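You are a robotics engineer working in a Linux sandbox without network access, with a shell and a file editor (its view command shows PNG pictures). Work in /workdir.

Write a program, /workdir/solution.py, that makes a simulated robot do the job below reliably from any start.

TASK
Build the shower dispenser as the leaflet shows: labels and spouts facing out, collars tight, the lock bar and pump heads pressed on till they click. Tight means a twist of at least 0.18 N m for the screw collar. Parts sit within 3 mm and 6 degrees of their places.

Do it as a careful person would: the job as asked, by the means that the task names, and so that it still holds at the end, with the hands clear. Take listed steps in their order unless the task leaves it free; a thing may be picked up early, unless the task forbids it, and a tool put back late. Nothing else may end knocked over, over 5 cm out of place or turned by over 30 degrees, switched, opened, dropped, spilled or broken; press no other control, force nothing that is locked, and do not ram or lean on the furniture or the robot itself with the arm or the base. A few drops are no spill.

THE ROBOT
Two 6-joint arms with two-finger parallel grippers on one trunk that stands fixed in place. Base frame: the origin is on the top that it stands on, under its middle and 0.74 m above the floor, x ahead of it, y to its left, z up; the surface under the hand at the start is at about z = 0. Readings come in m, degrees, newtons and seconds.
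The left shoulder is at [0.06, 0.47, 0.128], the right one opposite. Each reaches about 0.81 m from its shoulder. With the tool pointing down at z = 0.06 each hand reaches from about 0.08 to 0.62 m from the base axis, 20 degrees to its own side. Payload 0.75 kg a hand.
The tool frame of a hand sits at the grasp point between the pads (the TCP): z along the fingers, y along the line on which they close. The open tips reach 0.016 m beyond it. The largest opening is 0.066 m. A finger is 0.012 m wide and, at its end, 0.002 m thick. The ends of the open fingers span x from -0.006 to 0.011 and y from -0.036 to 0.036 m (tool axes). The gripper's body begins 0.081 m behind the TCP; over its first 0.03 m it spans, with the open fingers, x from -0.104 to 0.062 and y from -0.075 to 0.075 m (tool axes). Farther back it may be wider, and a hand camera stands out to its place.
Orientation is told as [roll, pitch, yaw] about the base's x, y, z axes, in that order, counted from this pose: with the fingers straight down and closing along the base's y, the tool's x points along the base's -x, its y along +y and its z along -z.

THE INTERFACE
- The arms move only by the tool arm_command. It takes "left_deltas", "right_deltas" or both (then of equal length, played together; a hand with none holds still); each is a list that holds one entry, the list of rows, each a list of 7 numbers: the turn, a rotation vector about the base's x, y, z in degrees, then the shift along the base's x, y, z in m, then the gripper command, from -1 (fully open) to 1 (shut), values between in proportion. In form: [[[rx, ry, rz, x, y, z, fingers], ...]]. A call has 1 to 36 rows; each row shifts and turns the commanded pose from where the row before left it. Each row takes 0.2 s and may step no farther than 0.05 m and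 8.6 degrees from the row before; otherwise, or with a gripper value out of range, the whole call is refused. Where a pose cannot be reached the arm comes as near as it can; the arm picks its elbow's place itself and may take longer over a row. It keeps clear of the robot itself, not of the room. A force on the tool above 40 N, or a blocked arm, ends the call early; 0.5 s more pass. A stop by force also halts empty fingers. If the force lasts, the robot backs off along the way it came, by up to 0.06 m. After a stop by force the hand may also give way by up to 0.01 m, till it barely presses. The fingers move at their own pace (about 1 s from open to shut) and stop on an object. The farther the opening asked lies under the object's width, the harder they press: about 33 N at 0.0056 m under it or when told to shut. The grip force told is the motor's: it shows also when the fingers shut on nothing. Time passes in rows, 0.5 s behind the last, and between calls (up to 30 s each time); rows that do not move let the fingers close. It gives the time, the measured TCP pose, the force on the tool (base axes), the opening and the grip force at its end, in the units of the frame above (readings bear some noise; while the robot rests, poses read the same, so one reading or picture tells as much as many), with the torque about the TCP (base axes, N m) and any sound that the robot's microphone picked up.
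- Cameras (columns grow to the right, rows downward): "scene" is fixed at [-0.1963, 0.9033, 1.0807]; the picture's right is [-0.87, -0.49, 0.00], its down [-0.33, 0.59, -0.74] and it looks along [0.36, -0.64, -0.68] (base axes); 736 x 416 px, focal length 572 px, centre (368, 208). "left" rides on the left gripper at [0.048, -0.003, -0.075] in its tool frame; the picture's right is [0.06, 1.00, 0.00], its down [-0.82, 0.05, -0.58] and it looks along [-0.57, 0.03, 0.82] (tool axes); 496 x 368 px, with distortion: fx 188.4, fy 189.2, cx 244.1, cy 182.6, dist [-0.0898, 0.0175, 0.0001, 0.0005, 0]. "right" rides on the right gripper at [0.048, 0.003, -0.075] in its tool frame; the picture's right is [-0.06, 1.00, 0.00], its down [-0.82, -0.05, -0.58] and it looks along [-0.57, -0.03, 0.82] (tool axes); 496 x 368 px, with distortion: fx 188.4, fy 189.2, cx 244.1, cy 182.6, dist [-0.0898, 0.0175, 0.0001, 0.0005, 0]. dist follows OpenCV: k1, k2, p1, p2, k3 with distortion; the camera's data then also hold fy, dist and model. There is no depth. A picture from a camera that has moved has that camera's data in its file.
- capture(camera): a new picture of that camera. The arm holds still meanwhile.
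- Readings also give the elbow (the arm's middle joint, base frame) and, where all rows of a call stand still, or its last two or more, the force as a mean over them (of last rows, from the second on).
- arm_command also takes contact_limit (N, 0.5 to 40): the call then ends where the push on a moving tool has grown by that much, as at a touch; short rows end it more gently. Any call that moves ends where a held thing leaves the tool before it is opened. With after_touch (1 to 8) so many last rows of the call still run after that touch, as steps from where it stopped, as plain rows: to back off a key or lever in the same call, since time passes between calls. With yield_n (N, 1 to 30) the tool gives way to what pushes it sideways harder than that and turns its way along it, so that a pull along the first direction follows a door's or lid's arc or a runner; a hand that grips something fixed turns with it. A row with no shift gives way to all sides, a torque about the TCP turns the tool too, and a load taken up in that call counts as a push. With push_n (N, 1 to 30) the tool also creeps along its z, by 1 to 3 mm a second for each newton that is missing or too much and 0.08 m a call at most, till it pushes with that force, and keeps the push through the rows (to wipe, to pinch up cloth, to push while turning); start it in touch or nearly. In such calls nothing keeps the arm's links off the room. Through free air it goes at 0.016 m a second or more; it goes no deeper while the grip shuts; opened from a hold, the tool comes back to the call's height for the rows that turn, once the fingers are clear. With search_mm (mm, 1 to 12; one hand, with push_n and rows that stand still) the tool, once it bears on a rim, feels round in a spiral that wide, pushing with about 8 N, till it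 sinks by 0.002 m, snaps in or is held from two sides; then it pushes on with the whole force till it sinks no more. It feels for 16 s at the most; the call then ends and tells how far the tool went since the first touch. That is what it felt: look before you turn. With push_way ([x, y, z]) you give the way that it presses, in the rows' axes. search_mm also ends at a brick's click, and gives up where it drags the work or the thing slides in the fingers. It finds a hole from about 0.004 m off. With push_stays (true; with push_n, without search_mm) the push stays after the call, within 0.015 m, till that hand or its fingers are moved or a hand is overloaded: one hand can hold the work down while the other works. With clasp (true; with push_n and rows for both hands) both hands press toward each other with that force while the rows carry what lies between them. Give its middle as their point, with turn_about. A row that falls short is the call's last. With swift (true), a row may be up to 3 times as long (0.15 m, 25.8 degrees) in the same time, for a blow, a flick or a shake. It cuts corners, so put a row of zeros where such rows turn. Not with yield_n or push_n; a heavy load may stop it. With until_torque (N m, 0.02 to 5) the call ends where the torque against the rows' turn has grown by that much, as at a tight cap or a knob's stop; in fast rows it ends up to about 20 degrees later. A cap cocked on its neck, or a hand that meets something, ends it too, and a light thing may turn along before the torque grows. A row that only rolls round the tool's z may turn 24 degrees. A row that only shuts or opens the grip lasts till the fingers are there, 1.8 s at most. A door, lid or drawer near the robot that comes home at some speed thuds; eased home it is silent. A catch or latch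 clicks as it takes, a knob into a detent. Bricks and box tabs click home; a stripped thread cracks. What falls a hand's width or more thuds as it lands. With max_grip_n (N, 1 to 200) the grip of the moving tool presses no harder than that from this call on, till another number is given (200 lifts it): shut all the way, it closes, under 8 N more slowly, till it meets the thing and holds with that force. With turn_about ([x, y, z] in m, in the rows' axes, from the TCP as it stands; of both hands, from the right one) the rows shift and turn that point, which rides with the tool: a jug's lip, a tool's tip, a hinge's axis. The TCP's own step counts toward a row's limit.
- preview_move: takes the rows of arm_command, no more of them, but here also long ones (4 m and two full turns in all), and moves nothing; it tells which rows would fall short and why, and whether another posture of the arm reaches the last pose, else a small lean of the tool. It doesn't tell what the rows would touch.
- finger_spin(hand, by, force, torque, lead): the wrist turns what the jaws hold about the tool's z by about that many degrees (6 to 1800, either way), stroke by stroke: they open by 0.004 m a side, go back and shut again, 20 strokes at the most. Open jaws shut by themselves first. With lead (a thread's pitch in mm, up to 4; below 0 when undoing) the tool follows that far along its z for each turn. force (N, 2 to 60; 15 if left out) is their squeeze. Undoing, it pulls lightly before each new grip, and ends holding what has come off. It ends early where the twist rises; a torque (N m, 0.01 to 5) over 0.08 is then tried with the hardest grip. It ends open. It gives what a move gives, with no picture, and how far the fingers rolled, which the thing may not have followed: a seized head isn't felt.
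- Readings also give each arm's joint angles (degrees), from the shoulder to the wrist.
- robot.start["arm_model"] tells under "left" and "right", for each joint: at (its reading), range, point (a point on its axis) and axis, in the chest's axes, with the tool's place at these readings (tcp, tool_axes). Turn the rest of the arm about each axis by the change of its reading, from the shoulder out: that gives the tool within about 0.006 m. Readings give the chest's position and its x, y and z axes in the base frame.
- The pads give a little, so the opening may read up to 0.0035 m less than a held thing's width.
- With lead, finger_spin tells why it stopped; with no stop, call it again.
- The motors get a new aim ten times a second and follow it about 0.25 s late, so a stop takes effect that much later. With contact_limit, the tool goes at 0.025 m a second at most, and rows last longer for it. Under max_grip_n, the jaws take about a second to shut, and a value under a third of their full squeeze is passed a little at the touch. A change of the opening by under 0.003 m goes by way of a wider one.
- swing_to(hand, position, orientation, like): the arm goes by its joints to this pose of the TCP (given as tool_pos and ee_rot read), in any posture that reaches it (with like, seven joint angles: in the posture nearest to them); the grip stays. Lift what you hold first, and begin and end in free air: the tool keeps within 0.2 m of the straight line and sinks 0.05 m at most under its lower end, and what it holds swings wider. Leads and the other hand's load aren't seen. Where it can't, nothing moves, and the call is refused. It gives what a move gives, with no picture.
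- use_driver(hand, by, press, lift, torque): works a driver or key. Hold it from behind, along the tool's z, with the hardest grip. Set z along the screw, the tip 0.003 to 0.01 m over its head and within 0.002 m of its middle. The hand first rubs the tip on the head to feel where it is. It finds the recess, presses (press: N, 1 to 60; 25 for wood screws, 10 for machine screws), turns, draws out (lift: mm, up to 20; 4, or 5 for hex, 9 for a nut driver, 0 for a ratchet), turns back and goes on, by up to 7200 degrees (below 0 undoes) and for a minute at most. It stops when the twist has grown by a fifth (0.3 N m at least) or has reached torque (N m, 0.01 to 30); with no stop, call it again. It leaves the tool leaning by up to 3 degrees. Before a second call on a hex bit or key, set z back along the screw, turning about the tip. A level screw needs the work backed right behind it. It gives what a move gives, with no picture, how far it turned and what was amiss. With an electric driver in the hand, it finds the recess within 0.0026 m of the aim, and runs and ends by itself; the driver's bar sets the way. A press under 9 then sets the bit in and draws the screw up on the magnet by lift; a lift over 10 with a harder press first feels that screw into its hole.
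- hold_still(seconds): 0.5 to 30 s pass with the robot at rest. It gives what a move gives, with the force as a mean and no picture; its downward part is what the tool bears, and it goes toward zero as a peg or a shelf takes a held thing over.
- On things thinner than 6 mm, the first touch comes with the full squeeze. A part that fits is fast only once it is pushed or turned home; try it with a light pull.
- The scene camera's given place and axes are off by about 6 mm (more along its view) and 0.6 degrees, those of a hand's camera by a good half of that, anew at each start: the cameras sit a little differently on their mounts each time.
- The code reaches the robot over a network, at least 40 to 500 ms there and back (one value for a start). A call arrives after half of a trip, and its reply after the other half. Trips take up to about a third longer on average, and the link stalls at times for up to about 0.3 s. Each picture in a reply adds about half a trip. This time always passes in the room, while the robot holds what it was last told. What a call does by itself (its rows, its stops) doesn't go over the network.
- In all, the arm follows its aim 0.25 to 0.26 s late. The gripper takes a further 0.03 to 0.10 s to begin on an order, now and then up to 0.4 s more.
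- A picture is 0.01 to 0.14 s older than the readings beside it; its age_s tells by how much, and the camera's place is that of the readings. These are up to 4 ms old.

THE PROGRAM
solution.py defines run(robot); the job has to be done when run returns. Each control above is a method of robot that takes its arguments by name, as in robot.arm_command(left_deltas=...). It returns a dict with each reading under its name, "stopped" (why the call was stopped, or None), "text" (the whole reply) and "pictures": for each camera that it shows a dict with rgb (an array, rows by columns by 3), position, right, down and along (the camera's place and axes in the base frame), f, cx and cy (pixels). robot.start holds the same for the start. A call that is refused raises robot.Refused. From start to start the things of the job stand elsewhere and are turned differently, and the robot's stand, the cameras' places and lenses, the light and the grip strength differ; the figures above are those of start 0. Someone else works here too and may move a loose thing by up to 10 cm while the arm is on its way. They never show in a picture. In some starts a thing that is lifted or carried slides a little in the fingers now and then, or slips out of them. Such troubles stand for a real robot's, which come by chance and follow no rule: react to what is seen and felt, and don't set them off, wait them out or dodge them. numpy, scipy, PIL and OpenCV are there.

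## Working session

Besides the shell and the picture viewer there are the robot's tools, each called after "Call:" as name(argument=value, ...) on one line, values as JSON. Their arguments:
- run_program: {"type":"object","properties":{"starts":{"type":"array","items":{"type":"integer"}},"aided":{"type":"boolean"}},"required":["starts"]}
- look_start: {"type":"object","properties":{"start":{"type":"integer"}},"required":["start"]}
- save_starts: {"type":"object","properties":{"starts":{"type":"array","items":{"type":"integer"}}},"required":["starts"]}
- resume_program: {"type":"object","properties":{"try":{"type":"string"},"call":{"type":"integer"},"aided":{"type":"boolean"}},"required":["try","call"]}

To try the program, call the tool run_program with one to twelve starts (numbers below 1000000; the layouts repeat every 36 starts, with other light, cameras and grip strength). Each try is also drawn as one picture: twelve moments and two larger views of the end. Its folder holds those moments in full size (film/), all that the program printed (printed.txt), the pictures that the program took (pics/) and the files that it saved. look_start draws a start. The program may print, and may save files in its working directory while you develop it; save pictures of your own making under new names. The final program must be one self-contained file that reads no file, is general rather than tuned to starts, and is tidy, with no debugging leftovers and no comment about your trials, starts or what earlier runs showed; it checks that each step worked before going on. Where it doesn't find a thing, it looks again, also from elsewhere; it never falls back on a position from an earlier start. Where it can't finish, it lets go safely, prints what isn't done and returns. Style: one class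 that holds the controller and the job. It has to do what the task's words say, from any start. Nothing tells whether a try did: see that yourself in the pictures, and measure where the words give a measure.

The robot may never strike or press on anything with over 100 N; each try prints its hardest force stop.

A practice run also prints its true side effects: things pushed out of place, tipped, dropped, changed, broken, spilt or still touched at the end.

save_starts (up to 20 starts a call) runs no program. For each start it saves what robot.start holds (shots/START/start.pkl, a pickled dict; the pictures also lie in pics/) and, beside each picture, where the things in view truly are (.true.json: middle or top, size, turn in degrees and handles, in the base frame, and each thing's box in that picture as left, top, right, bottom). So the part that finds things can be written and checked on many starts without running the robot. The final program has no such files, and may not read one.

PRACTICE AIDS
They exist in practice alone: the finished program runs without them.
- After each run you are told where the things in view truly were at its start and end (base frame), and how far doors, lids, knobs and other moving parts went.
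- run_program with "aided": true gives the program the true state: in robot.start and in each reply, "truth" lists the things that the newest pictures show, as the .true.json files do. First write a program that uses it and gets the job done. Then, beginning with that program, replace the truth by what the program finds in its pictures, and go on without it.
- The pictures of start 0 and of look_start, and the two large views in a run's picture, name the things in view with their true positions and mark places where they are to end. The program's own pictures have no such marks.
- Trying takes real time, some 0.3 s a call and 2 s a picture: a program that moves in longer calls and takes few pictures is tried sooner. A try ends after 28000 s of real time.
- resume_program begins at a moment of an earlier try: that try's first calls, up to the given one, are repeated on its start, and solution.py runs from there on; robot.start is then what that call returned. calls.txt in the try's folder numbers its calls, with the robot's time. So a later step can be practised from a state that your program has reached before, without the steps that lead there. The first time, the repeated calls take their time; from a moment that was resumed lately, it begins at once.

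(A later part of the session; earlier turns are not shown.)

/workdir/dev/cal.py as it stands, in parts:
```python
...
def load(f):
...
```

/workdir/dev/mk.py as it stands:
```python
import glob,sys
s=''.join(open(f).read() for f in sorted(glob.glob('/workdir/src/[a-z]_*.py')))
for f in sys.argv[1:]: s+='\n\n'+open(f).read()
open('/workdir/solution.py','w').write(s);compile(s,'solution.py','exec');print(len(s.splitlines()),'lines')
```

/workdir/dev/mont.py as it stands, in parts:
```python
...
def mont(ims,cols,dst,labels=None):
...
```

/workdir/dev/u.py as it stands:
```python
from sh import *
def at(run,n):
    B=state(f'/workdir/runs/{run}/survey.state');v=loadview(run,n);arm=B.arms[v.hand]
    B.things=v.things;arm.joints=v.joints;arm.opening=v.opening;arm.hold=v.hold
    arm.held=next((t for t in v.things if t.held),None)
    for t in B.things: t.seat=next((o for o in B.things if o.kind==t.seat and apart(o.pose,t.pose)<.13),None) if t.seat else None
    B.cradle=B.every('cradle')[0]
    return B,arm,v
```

Call:
run_program(starts=[116,117,118,119,120,121,122,123])

```text
start 116: the program ran to its end; ended at 1505 s after 855 calls; force stops 0; side effects: none; picture: runs/040_start116/film.png
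truly, at the start (base frame, m): orange dispenser bottle middle [0.108, 0.047, 0.071], turned 75.0 degrees; dip tube pump middle [0.345, -0.28, 0.094], turned -90.0 degrees; white dispenser bottle middle [0.377, 0.092, 0.071], turned -38.0 degrees; dip tube pump middle [0.345, -0.34, 0.094], turned -90.0 degrees; green dispenser bottle middle [0.112, -0.081, 0.071], turned -74.0 degrees; dip tube pump middle [0.345, -0.4, 0.094], turned -90.0 degrees; screw collar middle [0.215, -0.321, 0.009], turned -86.0 degrees; pump head middle [0.2, -0.234, 0.011], turned 87.0 degrees; screw collar middle [0.427, -0.284, 0.009], turned 61.0 degrees; pump head middle [0.362, -0.075, 0.011], turned 180.0 degrees; screw collar middle [0.293, -0.502, 0.009], turned 175.0 degrees; pump head middle [0.365, -0.197, 0.011], turned 103.0 degrees; lock bar middle [0.149, 0.249, 0.015], turned -99.0 degrees; leaflet middle [0.605, -0.109, 0.133], turned -87.0 degrees
truly, at the end (base frame, m): orange dispenser bottle middle [0.25, 0.018, 0.079], turned -92.0 degrees; dip tube pump middle [0.249, 0.019, 0.106], turned -50.0 degrees; white dispenser bottle middle [0.251, -0.05, 0.079], turned -92.0 degrees; dip tube pump middle [0.25, -0.05, 0.106], turned -49.0 degrees; green dispenser bottle middle [0.25, -0.118, 0.079], turned -93.0 degrees; dip tube pump middle [0.25, -0.118, 0.106], turned -48.0 degrees; screw collar middle [0.251, -0.05, 0.146], turned -101.0 degrees; pump head middle [0.238, -0.118, 0.186], turned -91.0 degrees; screw collar middle [0.25, 0.018, 0.146], turned 37.0 degrees; pump head middle [0.237, 0.019, 0.186], turned -92.0 degrees; screw collar middle [0.25, -0.118, 0.146], turned -84.0 degrees; pump head middle [0.238, -0.05, 0.186], turned -92.0 degrees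; lock bar middle [0.25, -0.05, 0.137], turned 90.0 degrees
Setback: the fingers were held up over the collar
Setback: the bar is not where it was
The dispenser is built.

start 117: the program ran to its end; ended at 1174 s after 730 calls; force stops 0; side effects: none; picture: runs/040_start117/film.png
truly, at the start (base frame, m): orange dispenser bottle middle [0.418, -0.12, 0.071], turned 42.0 degrees; dip tube pump middle [0.395, -0.33, 0.094], turned -90.0 degrees; white dispenser bottle middle [0.41, 0.132, 0.071], turned 64.0 degrees; dip tube pump middle [0.395, -0.39, 0.094], turned -90.0 degrees; green dispenser bottle middle [0.453, 0.016, 0.071], turned 124.0 degrees; dip tube pump middle [0.395, -0.45, 0.094], turned -90.0 degrees; screw collar middle [0.25, -0.552, 0.009], turned 9.0 degrees; pump head middle [0.331, -0.369, 0.011], turned 104.0 degrees; screw collar middle [0.255, -0.306, 0.009], turned -76.0 degrees; pump head middle [0.149, -0.094, 0.011], turned 42.0 degrees; screw collar middle [0.486, -0.396, 0.009], turned 84.0 degrees; pump head middle [0.502, -0.538, 0.011], turned 77.0 degrees; lock bar middle [0.178, 0.301, 0.014], turned 28.0 degrees
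truly, at the end (base frame, m): orange dispenser bottle middle [0.3, -0.032, 0.079], turned -93.0 degrees; dip tube pump middle [0.3, -0.032, 0.106], turned -50.0 degrees; white dispenser bottle middle [0.3, -0.1, 0.079], turned -93.0 degrees; dip tube pump middle [0.301, -0.099, 0.106], turned -46.0 degrees; green dispenser bottle middle [0.3, -0.168, 0.079], turned -93.0 degrees; dip tube pump middle [0.3, -0.168, 0.106], turned -49.0 degrees; screw collar middle [0.3, -0.168, 0.146], turned 70.0 degrees; pump head middle [0.288, -0.099, 0.186], turned -90.0 degrees; screw collar middle [0.3, -0.032, 0.146], turned -137.0 degrees; pump head middle [0.287, -0.033, 0.186], turned -88.0 degrees; screw collar middle [0.3, -0.1, 0.146], turned 78.0 degrees; pump head middle [0.287, -0.168, 0.186], turned -91.0 degrees; lock bar middle [0.3, -0.1, 0.137], turned 90.0 degrees
The dispenser is built.

start 118: the program ran to its end; ended at 1769 s after 842 calls; force stops 0; side effects: none; picture: runs/040_start118/film.png
truly, at the start (base frame, m): orange dispenser bottle middle [0.43, 0.123, 0.071], turned -145.0 degrees; dip tube pump middle [0.395, -0.23, 0.094], turned -90.0 degrees; white dispenser bottle middle [0.088, 0.147, 0.071], turned 179.0 degrees; dip tube pump middle [0.395, -0.29, 0.094], turned -90.0 degrees; green dispenser bottle middle [0.137, -0.006, 0.071], turned -157.0 degrees; dip tube pump middle [0.395, -0.35, 0.094], turned -90.0 degrees; screw collar middle [0.216, -0.055, 0.009], turned -73.0 degrees; pump head middle [0.425, -0.041, 0.011], turned 75.0 degrees; screw collar middle [0.199, -0.373, 0.009], turned -20.0 degrees; pump head middle [0.314, -0.211, 0.011], turned 161.0 degrees; screw collar middle [0.126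, -0.191, 0.009], turned -61.0 degrees; pump head middle [0.379, -0.128, 0.011], turned 180.0 degrees; lock bar middle [0.167, 0.317, 0.006], turned -19.0 degrees; leaflet middle [0.604, 0.034, 0.133], turned -84.0 degrees
truly, at the end (base frame, m): orange dispenser bottle middle [0.3, 0.068, 0.079], turned -93.0 degrees; white dispenser bottle middle [0.3, 0.0, 0.079], turned -93.0 degrees; dip tube pump middle [0.3, 0.001, 0.106], turned -73.0 degrees; green dispenser bottle middle [0.3, -0.068, 0.079], turned -92.0 degrees; dip tube pump middle [0.301, -0.068, 0.106], turned -49.0 degrees; screw collar middle [0.3, 0.068, 0.146], turned -66.0 degrees; pump head middle [0.288, 0.068, 0.186], turned -88.0 degrees; screw collar middle [0.3, -0.068, 0.146], turned -38.0 degrees; pump head middle [0.287, 0.001, 0.186], turned -91.0 degrees; screw collar middle [0.3, 0.0, 0.146], turned -31.0 degrees; pump head middle [0.288, -0.068, 0.186], turned -90.0 degrees; lock bar middle [0.3, 0.0, 0.137], turned 90.0 degrees
Setback: the collar is not where it was
Setback: the left arm was stopped on its way
Setback: the left arm was stopped on its way
Setback: the left arm was stopped on its way
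Setback: the left arm was stopped on its way
Setback: the bar slipped out of the fingers
The dispenser is built.

start 119: the program ran to its end; ended at 1462 s after 844 calls; force stops 0; side effects: none; picture: runs/040_start119/film.png
truly, at the start (base frame, m): orange dispenser bottle middle [0.069, 0.106, 0.071], turned 97.0 degrees; dip tube pump middle [0.395, -0.23, 0.094], turned -90.0 degrees; white dispenser bottle middle [0.4, 0.319, 0.071], turned -15.0 degrees; dip tube pump middle [0.395, -0.29, 0.094], turned -90.0 degrees; green dispenser bottle middle [0.438, 0.215, 0.071], turned 84.0 degrees; dip tube pump middle [0.395, -0.35, 0.094], turned -90.0 degrees; screw collar middle [0.087, -0.085, 0.009], turned 141.0 degrees; pump head middle [0.155, 0.077, 0.011], turned -165.0 degrees; screw collar middle [0.269, -0.301, 0.009], turned -132.0 degrees; pump head middle [0.221, -0.178, 0.011], turned -169.0 degrees; screw collar middle [0.339, -0.269, 0.009], turned -122.0 degrees; pump head middle [0.539, -0.358, 0.011], turned -66.0 degrees; lock bar middle [0.293, 0.3, 0.01], turned 97.0 degrees; leaflet middle [0.599, -0.088, 0.133], turned -72.0 degrees
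truly, at the end (base frame, m): orange dispenser bottle middle [0.3, 0.068, 0.079], turned -94.0 degrees; dip tube pump middle [0.299, 0.068, 0.106], turned -85.0 degrees; white dispenser bottle middle [0.3, -0.001, 0.079], turned -89.0 degrees; dip tube pump middle [0.3, 0.0, 0.106], turned -56.0 degrees; green dispenser bottle middle [0.3, -0.068, 0.079], turned -93.0 degrees; dip tube pump middle [0.3, -0.068, 0.106], turned -47.0 degrees; screw collar middle [0.3, 0.068, 0.146], turned 48.0 degrees; pump head middle [0.287, 0.068, 0.186], turned -92.0 degrees; screw collar middle [0.3, -0.068, 0.146], turned -122.0 degrees; pump head middle [0.287, 0.0, 0.186], turned -89.0 degrees; screw collar middle [0.3, -0.001, 0.146], turned -112.0 degrees; pump head middle [0.288, -0.068, 0.186], turned -90.0 degrees; lock bar middle [0.3, 0.0, 0.137], turned 90.0 degrees
Setback: the collar is not where it was
The dispenser is built.

start 120: the program ran to its end; ended at 1374 s after 888 calls; force stops 0; side effects: none; picture: runs/040_start120/film.png
truly, at the start (base frame, m): orange dispenser bottle middle [0.379, 0.299, 0.071], turned -150.0 degrees; dip tube pump middle [0.395, -0.13, 0.094], turned -90.0 degrees; white dispenser bottle middle [0.379, 0.41, 0.071], turned -93.0 degrees; dip tube pump middle [0.395, -0.19, 0.094], turned -90.0 degrees; green dispenser bottle middle [0.37, 0.111, 0.071], turned -164.0 degrees; dip tube pump middle [0.395, -0.25, 0.094], turned -90.0 degrees; screw collar middle [0.287, -0.186, 0.009], turned -35.0 degrees; pump head middle [0.402, 0.216, 0.011], turned 124.0 degrees; screw collar middle [0.252, -0.112, 0.009], turned 106.0 degrees; screw collar middle [0.122, -0.236, 0.009], turned 108.0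 degrees; pump head middle [0.184, -0.167, 0.011], turned 57.0 degrees; lock bar middle [0.142, 0.15, 0.003], turned -115.0 degrees; leaflet middle [0.613, 0.045, 0.133], turned -90.0 degrees
truly, at the end (base frame, m): orange dispenser bottle middle [0.3, 0.169, 0.079], turned -90.0 degrees; dip tube pump middle [0.299, 0.169, 0.106], turned -59.0 degrees; white dispenser bottle middle [0.3, 0.1, 0.079], turned -92.0 degrees; green dispenser bottle middle [0.3, 0.032, 0.079], turned -92.0 degrees; dip tube pump middle [0.3, 0.032, 0.106], turned -65.0 degrees; screw collar middle [0.3, 0.1, 0.146], turned -68.0 degrees; pump head middle [0.287, 0.168, 0.186], turned -89.0 degrees; screw collar middle [0.3, 0.169, 0.146], turned 115.0 degrees; pump head middle [0.287, 0.032, 0.186], turned -89.0 degrees; screw collar middle [0.3, 0.032, 0.146], turned 104.0 degrees; pump head middle [0.287, 0.1, 0.186], turned -89.0 degrees; lock bar middle [0.3, 0.1, 0.137], turned -90.0 degrees
The dispenser is built.

start 121: the program ran to its end; ended at 1239 s after 758 calls; force stops 0; side effects: none; picture: runs/040_start121/film.png
truly, at the start (base frame, m): orange dispenser bottle middle [0.049, 0.189, 0.071], turned 53.0 degrees; dip tube pump middle [0.395, -0.33, 0.094], turned -90.0 degrees; white dispenser bottle middle [0.421, 0.306, 0.071], turned 125.0 degrees; dip tube pump middle [0.395, -0.39, 0.094], turned -90.0 degrees; green dispenser bottle middle [0.409, 0.066, 0.071], turned -72.0 degrees; dip tube pump middle [0.395, -0.45, 0.094], turned -90.0 degrees; screw collar middle [0.323, -0.388, 0.009], turned -36.0 degrees; pump head middle [0.422, -0.007, 0.011], turned 109.0 degrees; screw collar middle [0.383, -0.088, 0.009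], turned 138.0 degrees; pump head middle [0.211, -0.292, 0.011], turned 95.0 degrees; screw collar middle [0.412, -0.227, 0.009], turned -155.0 degrees; pump head middle [0.2, -0.217, 0.011], turned -74.0 degrees; lock bar middle [0.155, 0.006, 0.003], turned -77.0 degrees
truly, at the end (base frame, m): orange dispenser bottle middle [0.3, -0.032, 0.079], turned -94.0 degrees; dip tube pump middle [0.3, -0.032, 0.106], turned -50.0 degrees; white dispenser bottle middle [0.3, -0.1, 0.079], turned -93.0 degrees; dip tube pump middle [0.301, -0.1, 0.106], turned -49.0 degrees; green dispenser bottle middle [0.3, -0.168, 0.079], turned -92.0 degrees; dip tube pump middle [0.301, -0.168, 0.106], turned -33.0 degrees; screw collar middle [0.3, -0.168, 0.146], turned 138.0 degrees; pump head middle [0.288, -0.032, 0.186], turned -92.0 degrees; screw collar middle [0.3, -0.032, 0.146], turned 134.0 degrees; pump head middle [0.288, -0.168, 0.186], turned -90.0 degrees; screw collar middle [0.3, -0.1, 0.146], turned -151.0 degrees; pump head middle [0.288, -0.099, 0.186], turned -91.0 degrees; lock bar middle [0.3, -0.1, 0.137], turned 90.0 degrees
The dispenser is built.

start 122: the program ran to its end; ended at 1497 s after 779 calls; force stops 0; side effects: none; picture: runs/040_start122/film.png
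truly, at the start (base frame, m): orange dispenser bottle middle [0.084, 0.064, 0.071], turned 159.0 degrees; dip tube pump middle [0.395, -0.28, 0.094], turned -90.0 degrees; white dispenser bottle middle [0.09, 0.146, 0.071], turned 106.0 degrees; dip tube pump middle [0.395, -0.34, 0.094], turned -90.0 degrees; green dispenser bottle middle [0.417, 0.041, 0.071], turned 2.0 degrees; dip tube pump middle [0.395, -0.4, 0.094], turned -90.0 degrees; screw collar middle [0.519, -0.441, 0.009], turned 78.0 degrees; pump head middle [0.225, -0.167, 0.011], turned -162.0 degrees; screw collar middle [0.416, -0.158, 0.009], turned -57.0 degrees; pump head middle [0.315, -0.267, 0.011], turned 73.0 degrees; screw collar middle [0.071, -0.206, 0.009], turned 126.0 degrees; pump head middle [0.23, -0.337, 0.011], turned -140.0 degrees; lock bar middle [0.239, 0.243, 0.017], turned 91.0 degrees
truly, at the end (base frame, m): orange dispenser bottle middle [0.3, 0.018, 0.079], turned -93.0 degrees; dip tube pump middle [0.3, 0.018, 0.106], turned -66.0 degrees; white dispenser bottle middle [0.3, -0.05, 0.079], turned -93.0 degrees; dip tube pump middle [0.3, -0.051, 0.106], turned -63.0 degrees; green dispenser bottle middle [0.301, -0.117, 0.079], turned -91.0 degrees; dip tube pump middle [0.301, -0.118, 0.106], turned -47.0 degrees; screw collar middle [0.301, -0.117, 0.146], turned 114.0 degrees; pump head middle [0.287, 0.018, 0.186], turned -90.0 degrees; screw collar middle [0.3, 0.018, 0.146], turned -45.0 degrees; pump head middle [0.287, -0.05, 0.186], turned -92.0 degrees; screw collar middle [0.3, -0.05, 0.146], turned 76.0 degrees; pump head middle [0.288, -0.118, 0.186], turned -91.0 degrees; lock bar middle [0.3, -0.05, 0.137], turned -90.0 degrees
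The dispenser is built.

start 123: the program ran to its end; ended at 1245 s after 801 calls; force stops 0; side effects: none; picture: runs/040_start123/film.png
truly, at the start (base frame, m): orange dispenser bottle middle [0.35, 0.359, 0.071], turned 3.0 degrees; dip tube pump middle [0.395, -0.33, 0.094], turned -90.0 degrees; white dispenser bottle middle [0.404, 0.278, 0.071], turned -21.0 degrees; dip tube pump middle [0.395, -0.39, 0.094], turned -90.0 degrees; green dispenser bottle middle [0.431, 0.068, 0.071], turned 95.0 degrees; dip tube pump middle [0.395, -0.45, 0.094], turned -90.0 degrees; screw collar middle [0.189, -0.388, 0.009], turned 37.0 degrees; pump head middle [0.495, -0.388, 0.011], turned -30.0 degrees; screw collar middle [0.178, -0.18, 0.009], turned -55.0 degrees; pump head middle [0.096, -0.3, 0.011], turned 119.0 degrees; screw collar middle [0.421, -0.19, 0.009], turned -42.0 degrees; pump head middle [0.473, -0.268, 0.011], turned -2.0 degrees; lock bar middle [0.165, 0.046, 0.011], turned -126.0 degrees; leaflet middle [0.657, -0.222, 0.133], turned -88.0 degrees
truly, at the end (base frame, m): orange dispenser bottle middle [0.3, -0.031, 0.079], turned -92.0 degrees; dip tube pump middle [0.3, -0.031, 0.106], turned -63.0 degrees; white dispenser bottle middle [0.3, -0.1, 0.079], turned -88.0 degrees; green dispenser bottle middle [0.3, -0.168, 0.079], turned -93.0 degrees; dip tube pump middle [0.3, -0.168, 0.106], turned -37.0 degrees; screw collar middle [0.3, -0.168, 0.146], turned 26.0 degrees; pump head middle [0.287, -0.169, 0.186], turned -88.0 degrees; screw collar middle [0.3, -0.031, 0.146], turned -87.0 degrees; pump head middle [0.287, -0.1, 0.186], turned -91.0 degrees; screw collar middle [0.3, -0.1, 0.146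], turned -37.0 degrees; pump head middle [0.288, -0.032, 0.186], turned -88.0 degrees; lock bar middle [0.3, -0.1, 0.137], turned -90.0 degrees
The dispenser is built.
```

```bash
cd /workdir/dev; cp ../solution.py solution_039.py; ls ../runs/040_start118; head -c 600 ../runs/040_start118/printed.txt; python3 - <<'E'
L=[l.split() for l in open('/workdir/runs/040_start118/calls.txt')]
print(L[:3])
s=''
for l in L:
    if l[0].isdigit():
        if int(l[0])%100==0: s+='\n%s %s '%(l[0],l[1])
        s+={'arm_command':'.','capture':'C','swing_to':'S','hold_still':'H'}.get(l[3],'?')
print(s)
E
```

```text
calls.txt
film
film.png
pics
printed.txt
solution.py
Setback: the collar is not where it was
Setback: the left arm was stopped on its way
Setback: the left arm was stopped on its way
Setback: the left arm was stopped on its way
Setback: the left arm was stopped on its way
Setback: the bar slipped out of the fingers
The dispenser is built.
[['1', '3.0', 's', 'swing_to'], ['2', '6.2', 's', 'swing_to'], ['3', '7.9', 's', 'arm_command']]
SS.C.C.C.C.C.C.C.C.C.C.C.C.C.C..C.C.C.C.C.C.C.C.C.C.C.C.C.C...C.C.......C..C.C........C.....S.C..C.
100 235.8 .C.C.C.....C....C.C.....C.....S.C.C...C...C.....C..C.C........C.....S.C.C..C.C.....C...C.C......C...
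200 419.4 ...........S.C..C.C.....C...C.C.......C.............S.C...C.C.......C...C.C.......C...........S.C...
300 599.5 .C.C........C..C.C.........C............S.C..C.C......C...S.C......S.C........S.C.....S.C....C.S...C
400 814.0 ..C.C.....C..C.C........C...................S.C.C.C......C......S.C.......S.C.....S.C......S.C...C.C
500 1022.0 ......C..C.C......C.........S.C.C.C....C......S.C.....S.C.........S.C......S.C...C..C........C...S.S
600 1256.5 .S.S..S...C..C.C......C.C........S.C.C.C.....C...C.C................S.C....C..C.....C.....C........S
700 1470.5 .C....C.C.....C..C.C.............S.C.C...C.C.....C.....C........S.C...C.C.......C...C.C.............
800 1688.2 ..S.C..C..C.C......C..C.C...........S.C.C..
```

View /workdir/runs/040_start118/film.png

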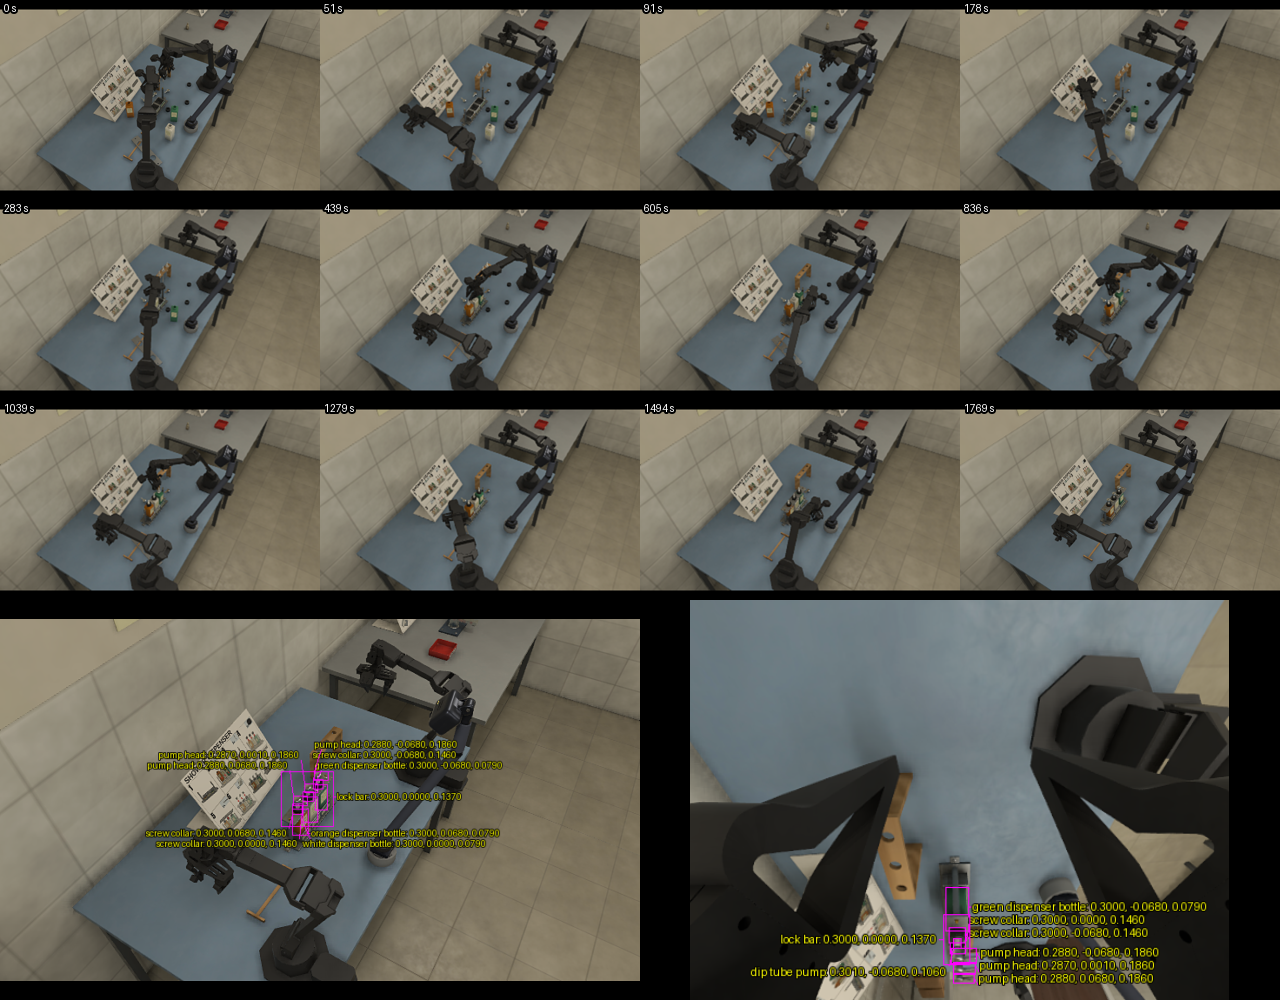

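```bash
cd /workdir/dev; sed -n '580,614p' ../runs/040_start118/calls.txt | tr '\n' ';'; cat > pc.py <<'E'
"python3 pc.py RUN from to : pictures of a clean run by call number"
from rp import *
import rp
def allpics(run): return [f for f in sorted(glob.glob(f'/workdir/runs/{run}/pics/*.png'),key=lambda f:int(os.path.basename(f).split('_')[0])) if int(os.path.basename(f).split('_')[0]) and 'scene' not in f]
def bycall(run):
    return dict(zip([int(l.split()[0]) for l in open(f'/workdir/runs/{run}/calls.txt') if 'capture' in l],allpics(run)))
if __name__=='__main__':
    P=bycall(sys.argv[1]);K=[k for k in P if int(sys.argv[2])<=k<=int(sys.argv[3])]
    for k in K: print(k,json.load(open(P[k][:-3]+'json'))['position'])
    mont([cv2.imread(P[k]) for k in K],min(4,len(K)),'/workdir/v/a.png',[str(k) for k in K])
E
python3 pc.py 040_start118 578 660
```

```text
580 1206.7 s arm_command;581 1207.3 s capture;582 1209.2 s arm_command;583 1211.4 s arm_command;584 1212.0 s capture;585 1213.9 s arm_command;586 1215.8 s arm_command;587 1217.5 s arm_command;588 1219.1 s arm_command;589 1220.7 s arm_command;590 1222.3 s arm_command;591 1224.4 s arm_command;592 1226.4 s arm_command;593 1227.0 s capture;594 1231.6 s arm_command;595 1239.8 s arm_command;596 1244.1 s arm_command;597 1245.3 s swing_to;598 1250.5 s arm_command;599 1251.7 s swing_to;600 1256.5 s arm_command;601 1257.7 s swing_to;602 1263.7 s arm_command;603 1264.9 s swing_to;604 1268.8 s arm_command;605 1270.5 s arm_command;606 1271.7 s swing_to;607 1274.1 s arm_command;608 1276.1 s arm_command;609 1278.7 s arm_command;610 1279.2 s capture;611 1290.3 s arm_command;612 1292.5 s arm_command;613 1293.0 s capture;614 1295.7 s arm_command;581 [0.1498, 0.3172, 0.1375]
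584 [0.15, 0.3168, 0.1174]
593 [0.1497, 0.3167, 0.1273]
610 [0.2074, 0.3361, 0.2912]
613 [0.142, 0.32, 0.1409]
615 [0.1423, 0.3207, 0.1213]
622 [0.1435, 0.3219, 0.1295]
624 [0.245, 0.3397, 0.1487]
635 [0.2443, 0.3785, 0.1437]
637 [0.2461, 0.3398, 0.1429]
639 [0.2456, 0.3387, 0.1231]
645 [0.2441, 0.3402, 0.1335]
649 [0.3143, 0.0151, 0.2894]
651 [0.3158, -0.0248, 0.2847]
```

View /workdir/v/a.png

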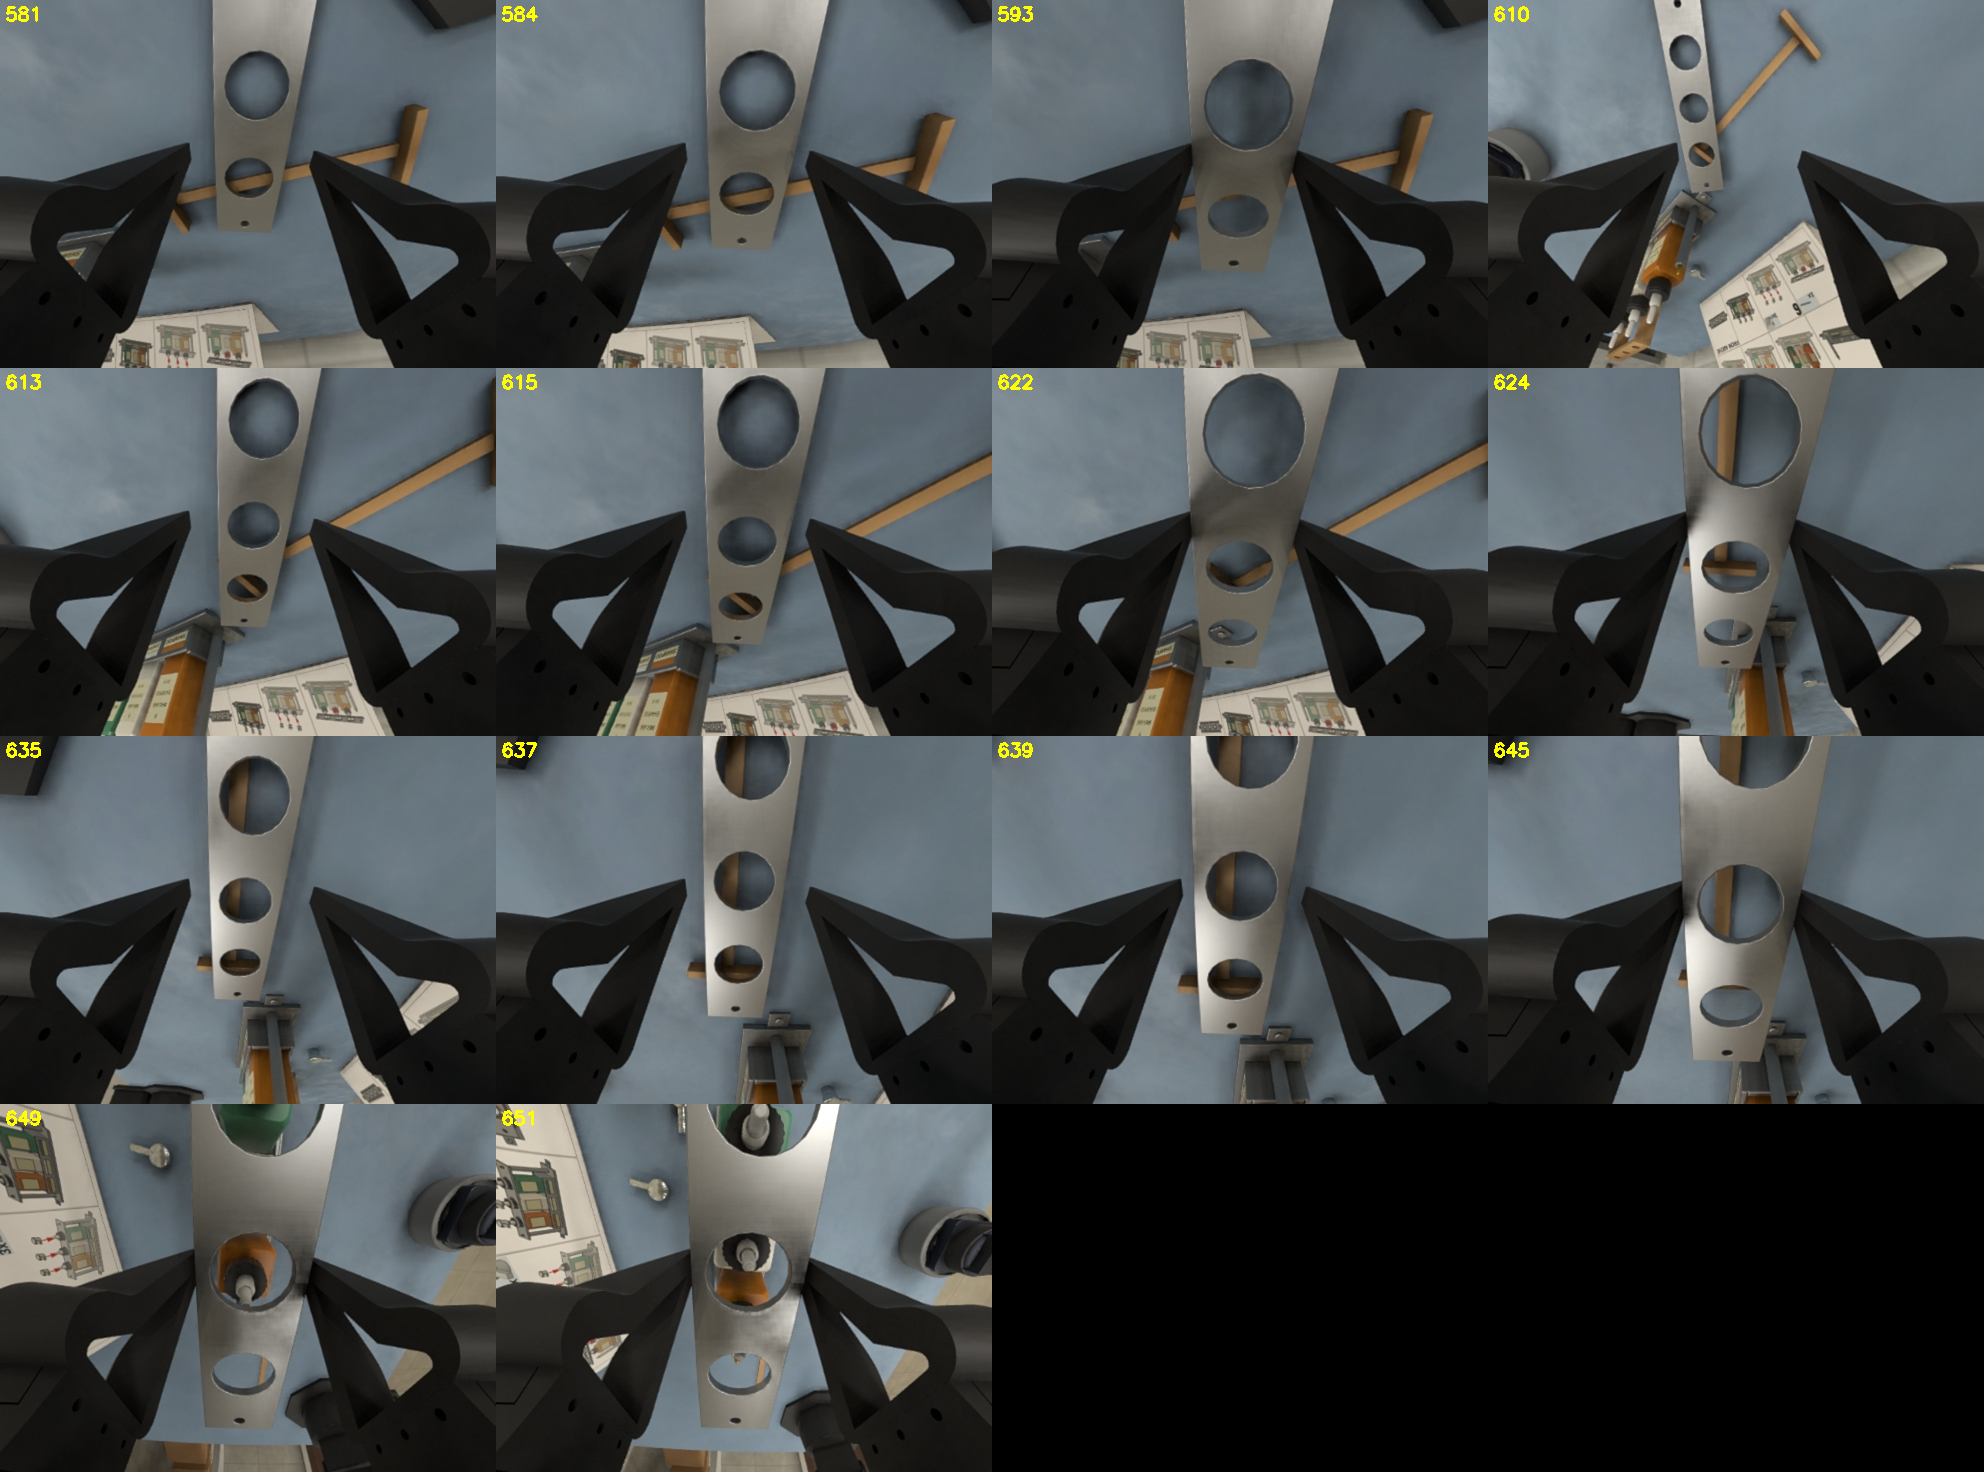

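```bash
cd /workdir; cat dev/dbg.py; python3 dev/mk.py dev/dbg.py
```

```text
import resource,sys,pickle,time,os,traceback
np.set_printoptions(suppress=True,linewidth=200,precision=1)
class Proxy:
    def __init__(s,robot): s.robot=robot;s.start=robot.start;s.Refused=robot.Refused;s.n=0;s.truth=robot.start.get('truth') or [];s.out=lambda *a:None
    def __getattr__(s,name):
        def call(**k):
            try: r=getattr(s.robot,name)(**k)
            except s.Refused as e: s.out('  # REFUSED',name,str(e)[:200]);raise
            s.n+=1;s.last=r
            if name=='capture' and r.get('truth'): s.truth=r['truth']
            if name!='capture':
                odd={a:(b.split('; the commanded')[0] if isinstance(b,str) else b) for a,b in r.items() if b and not a.startswith(('stopped in','left','right','chest','clock','text','truth','pictures','stops so far'))}
                if odd: s.out('  #',name,odd)
            return r
        return call
def fmt(x):
    if isinstance(x,(float,np.floating)): return '%.1f'%(x*1e3) if abs(x)<.2 else '%.1f'%x
    if isinstance(x,tuple): return '('+' '.join(map(fmt,x))+')'
    return str(x)
def gs(g): return 'l%.0f y%.0f z%.1f'%(np.arcsin(-g.tool[2,0])/DEG,yaw_of(g.tool)/DEG+180,carry(g.tool,PINCH)[2]*1e3)
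TN={'orange':'orange','white':'white','green':'green','pump':'dip tube','collar':'collar','head':'head','bar':'lock bar'}
class Dev(DispenserBuilder):
    depth=0;nf=0
    def __init__(s,robot):
        s.file=open('log.txt','w');p=Proxy(robot);p.out=s.log;s.last_view=None;super().__init__(p)
    def log(s,tag,*a):
        s.file.write(f'{s.robot.n} {tag} '+' '.join(map(fmt,a))+'\n');s.file.flush()
    def truth(s,t,pose=None):
        p=(t.pose if pose is None else pose)[:3,3];c=[x for x in s.robot.truth if TN.get(t.kind,'?') in x['name']]
        if not c: return ''
        x=min(c,key=lambda x:np.linalg.norm(np.array(x['centre'])[:2]-p[:2]));return 'T %s y%.0f t%.0f z%s'%(x['centre'],x['yaw'],x['tilt'],x['foot_top_z'][0])
    def logfit(s,tag,t,before,f):
        d=step_between(before,f.pose);s.log(tag,t.kind,'m%.2f/%d'%(f.match,f.seen),d[:3]/DEG,d[3:]*1e3,s.truth(t,f.pose),f.pose[2,3]+1e-9 if f.pose[2,3]<.2 else '')
    def sight(s,t,view,*a):
        s.depth+=1;f=super().sight(t,view,*a);s.depth-=1
        if not s.depth: s.logfit('sight/'+sys._getframe(1).f_code.co_name,t,t.pose,f);s.last_view.fits.append(Record(kind=t.kind,pose=f.pose));s.keep()
        return f
    def sight_held(s,arm,view):
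        before=view.tool@arm.hold;f=super().sight_held(arm,view);s.logfit('held',arm.held,before,f);view.fits.append(Record(kind=arm.held.kind,pose=f.pose));s.keep();return f
    def aim(s,arm,aims,**k):
        q,l=arm.joints.copy(),arm.lead.copy();r=super().aim(arm,aims,**k)
        with open('aims.pkl','ab') as f: pickle.dump((s.robot.n,arm.hand,sys._getframe(1).f_code.co_name,sys._getframe(2).f_code.co_name,q,l,aims[-1],arm.joints.copy(),arm.force.copy()),f)
        return r
    def picture(s,arm):
        v=s.last_view=super().picture(arm);v.fits=[];v.n=s.robot.n;v.table=arm.table;v.hold=getattr(arm,'hold',None);v.truth=s.robot.truth
        v.things=[Record(kind=t.kind,pose=t.pose.copy(),held=t is arm.held,seat=getattr(t.seat,'kind',None)) for t in s.things]
        if s.things: s.keep()
        return v
    def keep(s):
        v=s.last_view;d=Record(**{k:x for k,x in vars(v).items() if k not in('colours','image','mask')});d.png=cv2.imencode('.png',v.image.astype(np.uint8))[1];pickle.dump(d,open('v%04d.view'%v.n,'wb'))
    def lower(s,arm,pose,point=PINCH,*a,**k):
        m=s.miss(arm,pose,point);r=super().lower(arm,pose,point,*a,**k);s.log('lower',m,s.miss(arm,pose,point),arm.force);return r
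    def press(s,arm,F):
        p=s.tool(arm);super().press(arm,F);s.log('press',F,step_between(p,s.tool(arm))[3:]*1e3,arm.force)
    def roll(s,arm,angle,*a,**k):
        p,q=s.tool(arm),arm.joints[5];r=super().roll(arm,angle,*a,**k);s.log('roll',round(angle/DEG),round((arm.joints[5]-q)/DEG),step_between(p,s.tool(arm))[3:]*1e3,arm.force,'tq %.2f'%s.reading[arm.hand+'_torque'][2],'lead %.1f'%(arm.lead[5]/DEG));return r
    def feel_in(s,arm,target,points,play):
        n=s.robot.n;m=s.miss(arm,target,points);r=super().feel_in(arm,target,points,play);s.log('feel',arm.held.kind,r,s.robot.n-n,m,(np.reshape(carry(s.tool(arm),points)-carry(target,points),(-1,3)).mean(0)@turn(2,yaw_of(s.tool(arm))))*1e3);return r
    def shut_fingers(s,arm,*a):
        super().shut_fingers(arm,*a);s.log('shut',arm.opening,str(s.reading[arm.hand+'_grip_force']))
    def plan_move(s,t,goal,seat):
        m=super().plan_move(t,goal,seat);s.log('MOVE',t.kind,m.arm.hand,'%.1f'%m.cost,gs(m.take),gs(m.leave),'' if m.goal is goal else 'RELAY %s'%(m.goal[:3,3]*1e3),'t',round(s.reading['clock']));return m
    def add(s,t,seat=None):
        super().add(t,seat);s.log('add',t.kind,t.pose[:3,3]*1e3,round(yaw_of(t.pose)/DEG),round(lean_of(t.pose)/DEG),'m%.2f/%d'%(getattr(t,'match',1),getattr(t,'seen',0)),s.truth(t))
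    def look_at(s,*a,**k):
        s.log('look_at',sys._getframe(1).f_code.co_name);return super().look_at(*a,**k)
    def insist(s,step,*a):
        def traced():
            try: step()
            except Setback as e:
                s.log('SETBACK',e,s.reading['clock']);s.nf+='not found' in str(e)
                if s.nf>=2 or s.reading['clock']>2400: s.save('end');raise SystemExit from None
                raise
        return super().insist(traced,*a)
    def survey(s):
        super().survey();s.save('survey')
    def save(s,name):
        d={k:v for k,v in vars(s).items() if k not in('robot','file','reading','last_view')}
        keep=[(v,v.image,v.colours) for v in s.views+[a.lens for a in s.arms.values()]]
        for v,im,_ in keep: v.image=im.astype(np.uint8);v.colours=None
        pickle.dump((s.robot.n,d),open(name+'.state','wb'))
        for v,im,c in keep: v.image=im;v.colours=c
        s.log('saved',name,'t',round(s.reading['clock']),'cpu',round(time.process_time()),'MB',resource.getrusage(0).ru_maxrss//1024)
def run(robot):
    B=Dev(robot);B.build();B.save('end');B.robot.capture(camera='scene')
    for t in B.robot.truth: B.log('END',t['name'],t['centre'],str(t['yaw']),str(t['tilt']),t['foot_top_z'])
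2035 lines
```

Call:
run_program(starts=[118,116,109,110], aided=true)

```text
start 118: the program ran to its end; ended at 1776 s after 866 calls; force stops 0; side effects: none; picture: runs/041_start118/film.png
truly, at the start (base frame, m): orange dispenser bottle middle [0.43, 0.123, 0.071], turned -145.0 degrees; dip tube pump middle [0.395, -0.23, 0.094], turned -90.0 degrees; white dispenser bottle middle [0.088, 0.147, 0.071], turned 179.0 degrees; dip tube pump middle [0.395, -0.29, 0.094], turned -90.0 degrees; green dispenser bottle middle [0.137, -0.006, 0.071], turned -157.0 degrees; dip tube pump middle [0.395, -0.35, 0.094], turned -90.0 degrees; screw collar middle [0.216, -0.055, 0.009], turned -73.0 degrees; pump head middle [0.425, -0.041, 0.011], turned 75.0 degrees; screw collar middle [0.199, -0.373, 0.009], turned -20.0 degrees; pump head middle [0.314, -0.211, 0.011], turned 161.0 degrees; screw collar middle [0.126, -0.191, 0.009], turned -61.0 degrees; pump head middle [0.379, -0.128, 0.011], turned 180.0 degrees; lock bar middle [0.167, 0.317, 0.006], turned -19.0 degrees; leaflet middle [0.604, 0.034, 0.133], turned -84.0 degrees
truly, at the end (base frame, m): orange dispenser bottle middle [0.3, 0.068, 0.079], turned -93.0 degrees; dip tube pump middle [0.3, 0.068, 0.106], turned -51.0 degrees; white dispenser bottle middle [0.301, 0.0, 0.079], turned -92.0 degrees; dip tube pump middle [0.301, 0.0, 0.106], turned -62.0 degrees; green dispenser bottle middle [0.3, -0.068, 0.079], turned -91.0 degrees; dip tube pump middle [0.301, -0.067, 0.106], turned -48.0 degrees; screw collar middle [0.3, 0.068, 0.146], turned -67.0 degrees; pump head middle [0.287, 0.069, 0.186], turned -91.0 degrees; screw collar middle [0.3, -0.068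, 0.146], turned -32.0 degrees; pump head middle [0.288, -0.068, 0.186], turned -88.0 degrees; screw collar middle [0.301, 0.0, 0.146], turned -75.0 degrees; pump head middle [0.288, 0.0, 0.186], turned -90.0 degrees; lock bar middle [0.3, 0.0, 0.137], turned 90.0 degrees
Setback: the bar sits badly in the fingers
Setback: the head slipped out of the fingers
The dispenser is built.

start 116: the program ran to its end; ended at 1339 s after 743 calls; force stops 0; side effects: none; picture: runs/041_start116/film.png
truly, at the start (base frame, m): orange dispenser bottle middle [0.108, 0.047, 0.071], turned 75.0 degrees; dip tube pump middle [0.345, -0.28, 0.094], turned -90.0 degrees; white dispenser bottle middle [0.377, 0.092, 0.071], turned -38.0 degrees; dip tube pump middle [0.345, -0.34, 0.094], turned -90.0 degrees; green dispenser bottle middle [0.112, -0.081, 0.071], turned -74.0 degrees; dip tube pump middle [0.345, -0.4, 0.094], turned -90.0 degrees; screw collar middle [0.215, -0.321, 0.009], turned -86.0 degrees; pump head middle [0.2, -0.234, 0.011], turned 87.0 degrees; screw collar middle [0.427, -0.284, 0.009], turned 61.0 degrees; pump head middle [0.362, -0.075, 0.011], turned 180.0 degrees; screw collar middle [0.293, -0.502, 0.009], turned 175.0 degrees; pump head middle [0.365, -0.197, 0.011], turned 103.0 degrees; lock bar middle [0.149, 0.249, 0.015], turned -99.0 degrees; leaflet middle [0.605, -0.109, 0.133], turned -87.0 degrees
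truly, at the end (base frame, m): orange dispenser bottle middle [0.25, 0.018, 0.079], turned -93.0 degrees; dip tube pump middle [0.249, 0.018, 0.106], turned -50.0 degrees; white dispenser bottle middle [0.25, -0.05, 0.079], turned -93.0 degrees; dip tube pump middle [0.25, -0.049, 0.106], turned -46.0 degrees; green dispenser bottle middle [0.25, -0.118, 0.079], turned -93.0 degrees; dip tube pump middle [0.25, -0.118, 0.106], turned -49.0 degrees; screw collar middle [0.25, -0.05, 0.146], turned -95.0 degrees; pump head middle [0.237, -0.118, 0.186], turned -91.0 degrees; screw collar middle [0.25, 0.018, 0.146], turned 34.0 degrees; pump head middle [0.237, 0.017, 0.186], turned -88.0 degrees; screw collar middle [0.25, -0.118, 0.146], turned -81.0 degrees; pump head middle [0.238, -0.049, 0.187], turned -92.0 degrees; lock bar middle [0.25, -0.05, 0.137], turned 90.0 degrees
The dispenser is built.

start 109: the program ran to its end; ended at 1244 s after 785 calls; force stops 0; side effects: none; picture: runs/041_start109/film.png
truly, at the start (base frame, m): orange dispenser bottle middle [0.404, 0.105, 0.071], turned -105.0 degrees; dip tube pump middle [0.395, -0.33, 0.094], turned -90.0 degrees; white dispenser bottle middle [0.363, 0.39, 0.071], turned -141.0 degrees; dip tube pump middle [0.395, -0.39, 0.094], turned -90.0 degrees; green dispenser bottle middle [0.452, -0.107, 0.071], turned -31.0 degrees; dip tube pump middle [0.395, -0.45, 0.094], turned -90.0 degrees; screw collar middle [0.184, -0.038, 0.009], turned 48.0 degrees; pump head middle [0.312, -0.427, 0.011], turned 112.0 degrees; screw collar middle [0.252, -0.502, 0.009], turned -121.0 degrees; pump head middle [0.19, -0.223, 0.011], turned 171.0 degrees; screw collar middle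 [0.371, -0.146, 0.009], turned 125.0 degrees; pump head middle [0.424, -0.19, 0.011], turned 180.0 degrees; lock bar middle [0.264, 0.357, 0.014], turned 97.0 degrees; leaflet middle [0.629, -0.147, 0.133], turned -89.0 degrees
truly, at the end (base frame, m): orange dispenser bottle middle [0.301, -0.031, 0.079], turned -90.0 degrees; dip tube pump middle [0.301, -0.031, 0.106], turned -45.0 degrees; white dispenser bottle middle [0.301, -0.099, 0.079], turned -90.0 degrees; dip tube pump middle [0.301, -0.099, 0.106], turned -53.0 degrees; green dispenser bottle middle [0.3, -0.167, 0.079], turned -89.0 degrees; dip tube pump middle [0.3, -0.167, 0.106], turned -45.0 degrees; screw collar middle [0.301, -0.031, 0.146], turned 34.0 degrees; pump head middle [0.288, -0.167, 0.186], turned -92.0 degrees; screw collar middle [0.3, -0.167, 0.146], turned -55.0 degrees; pump head middle [0.288, -0.099, 0.186], turned -90.0 degrees; screw collar middle [0.301, -0.099, 0.146], turned 49.0 degrees; pump head middle [0.288, -0.032, 0.186], turned -89.0 degrees; lock bar middle [0.3, -0.1, 0.137], turned -90.0 degrees
The dispenser is built.

start 110: the program ran to its end; ended at 1242 s after 788 calls; force stops 0; side effects: none; picture: runs/041_start110/film.png
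truly, at the start (base frame, m): orange dispenser bottle middle [0.438, 0.153, 0.071], turned 66.0 degrees; dip tube pump middle [0.345, -0.28, 0.094], turned -90.0 degrees; white dispenser bottle middle [0.362, 0.42, 0.071], turned -131.0 degrees; dip tube pump middle [0.345, -0.34, 0.094], turned -90.0 degrees; green dispenser bottle middle [0.103, -0.027, 0.071], turned -64.0 degrees; dip tube pump middle [0.345, -0.4, 0.094], turned -90.0 degrees; screw collar middle [0.202, -0.438, 0.009], turned 107.0 degrees; pump head middle [0.431, -0.084, 0.011], turned -15.0 degrees; screw collar middle [0.414, -0.171, 0.009], turned 11.0 degrees; pump head middle [0.396, -0.002, 0.011], turned -162.0 degrees; screw collar middle [0.43, -0.49, 0.009], turned -26.0 degrees; pump head middle [0.363, -0.07, 0.011], turned 74.0 degrees; lock bar middle [0.124, 0.241, 0.011], turned -29.0 degrees; leaflet middle [0.6, -0.088, 0.133], turned -93.0 degrees
truly, at the end (base frame, m): orange dispenser bottle middle [0.25, 0.018, 0.079], turned -93.0 degrees; white dispenser bottle middle [0.25, -0.05, 0.079], turned -92.0 degrees; dip tube pump middle [0.251, -0.05, 0.106], turned -63.0 degrees; green dispenser bottle middle [0.25, -0.118, 0.079], turned -93.0 degrees; dip tube pump middle [0.25, -0.118, 0.106], turned -36.0 degrees; screw collar middle [0.25, -0.05, 0.146], turned 135.0 degrees; pump head middle [0.238, -0.118, 0.186], turned -89.0 degrees; screw collar middle [0.25, 0.018, 0.146], turned 29.0 degrees; pump head middle [0.237, 0.018, 0.186], turned -89.0 degrees; screw collar middle [0.25, -0.118, 0.146], turned 21.0 degrees; pump head middle [0.238, -0.05, 0.186], turned -90.0 degrees; lock bar middle [0.25, -0.05, 0.137], turned 90.0 degrees
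The dispenser is built.
```

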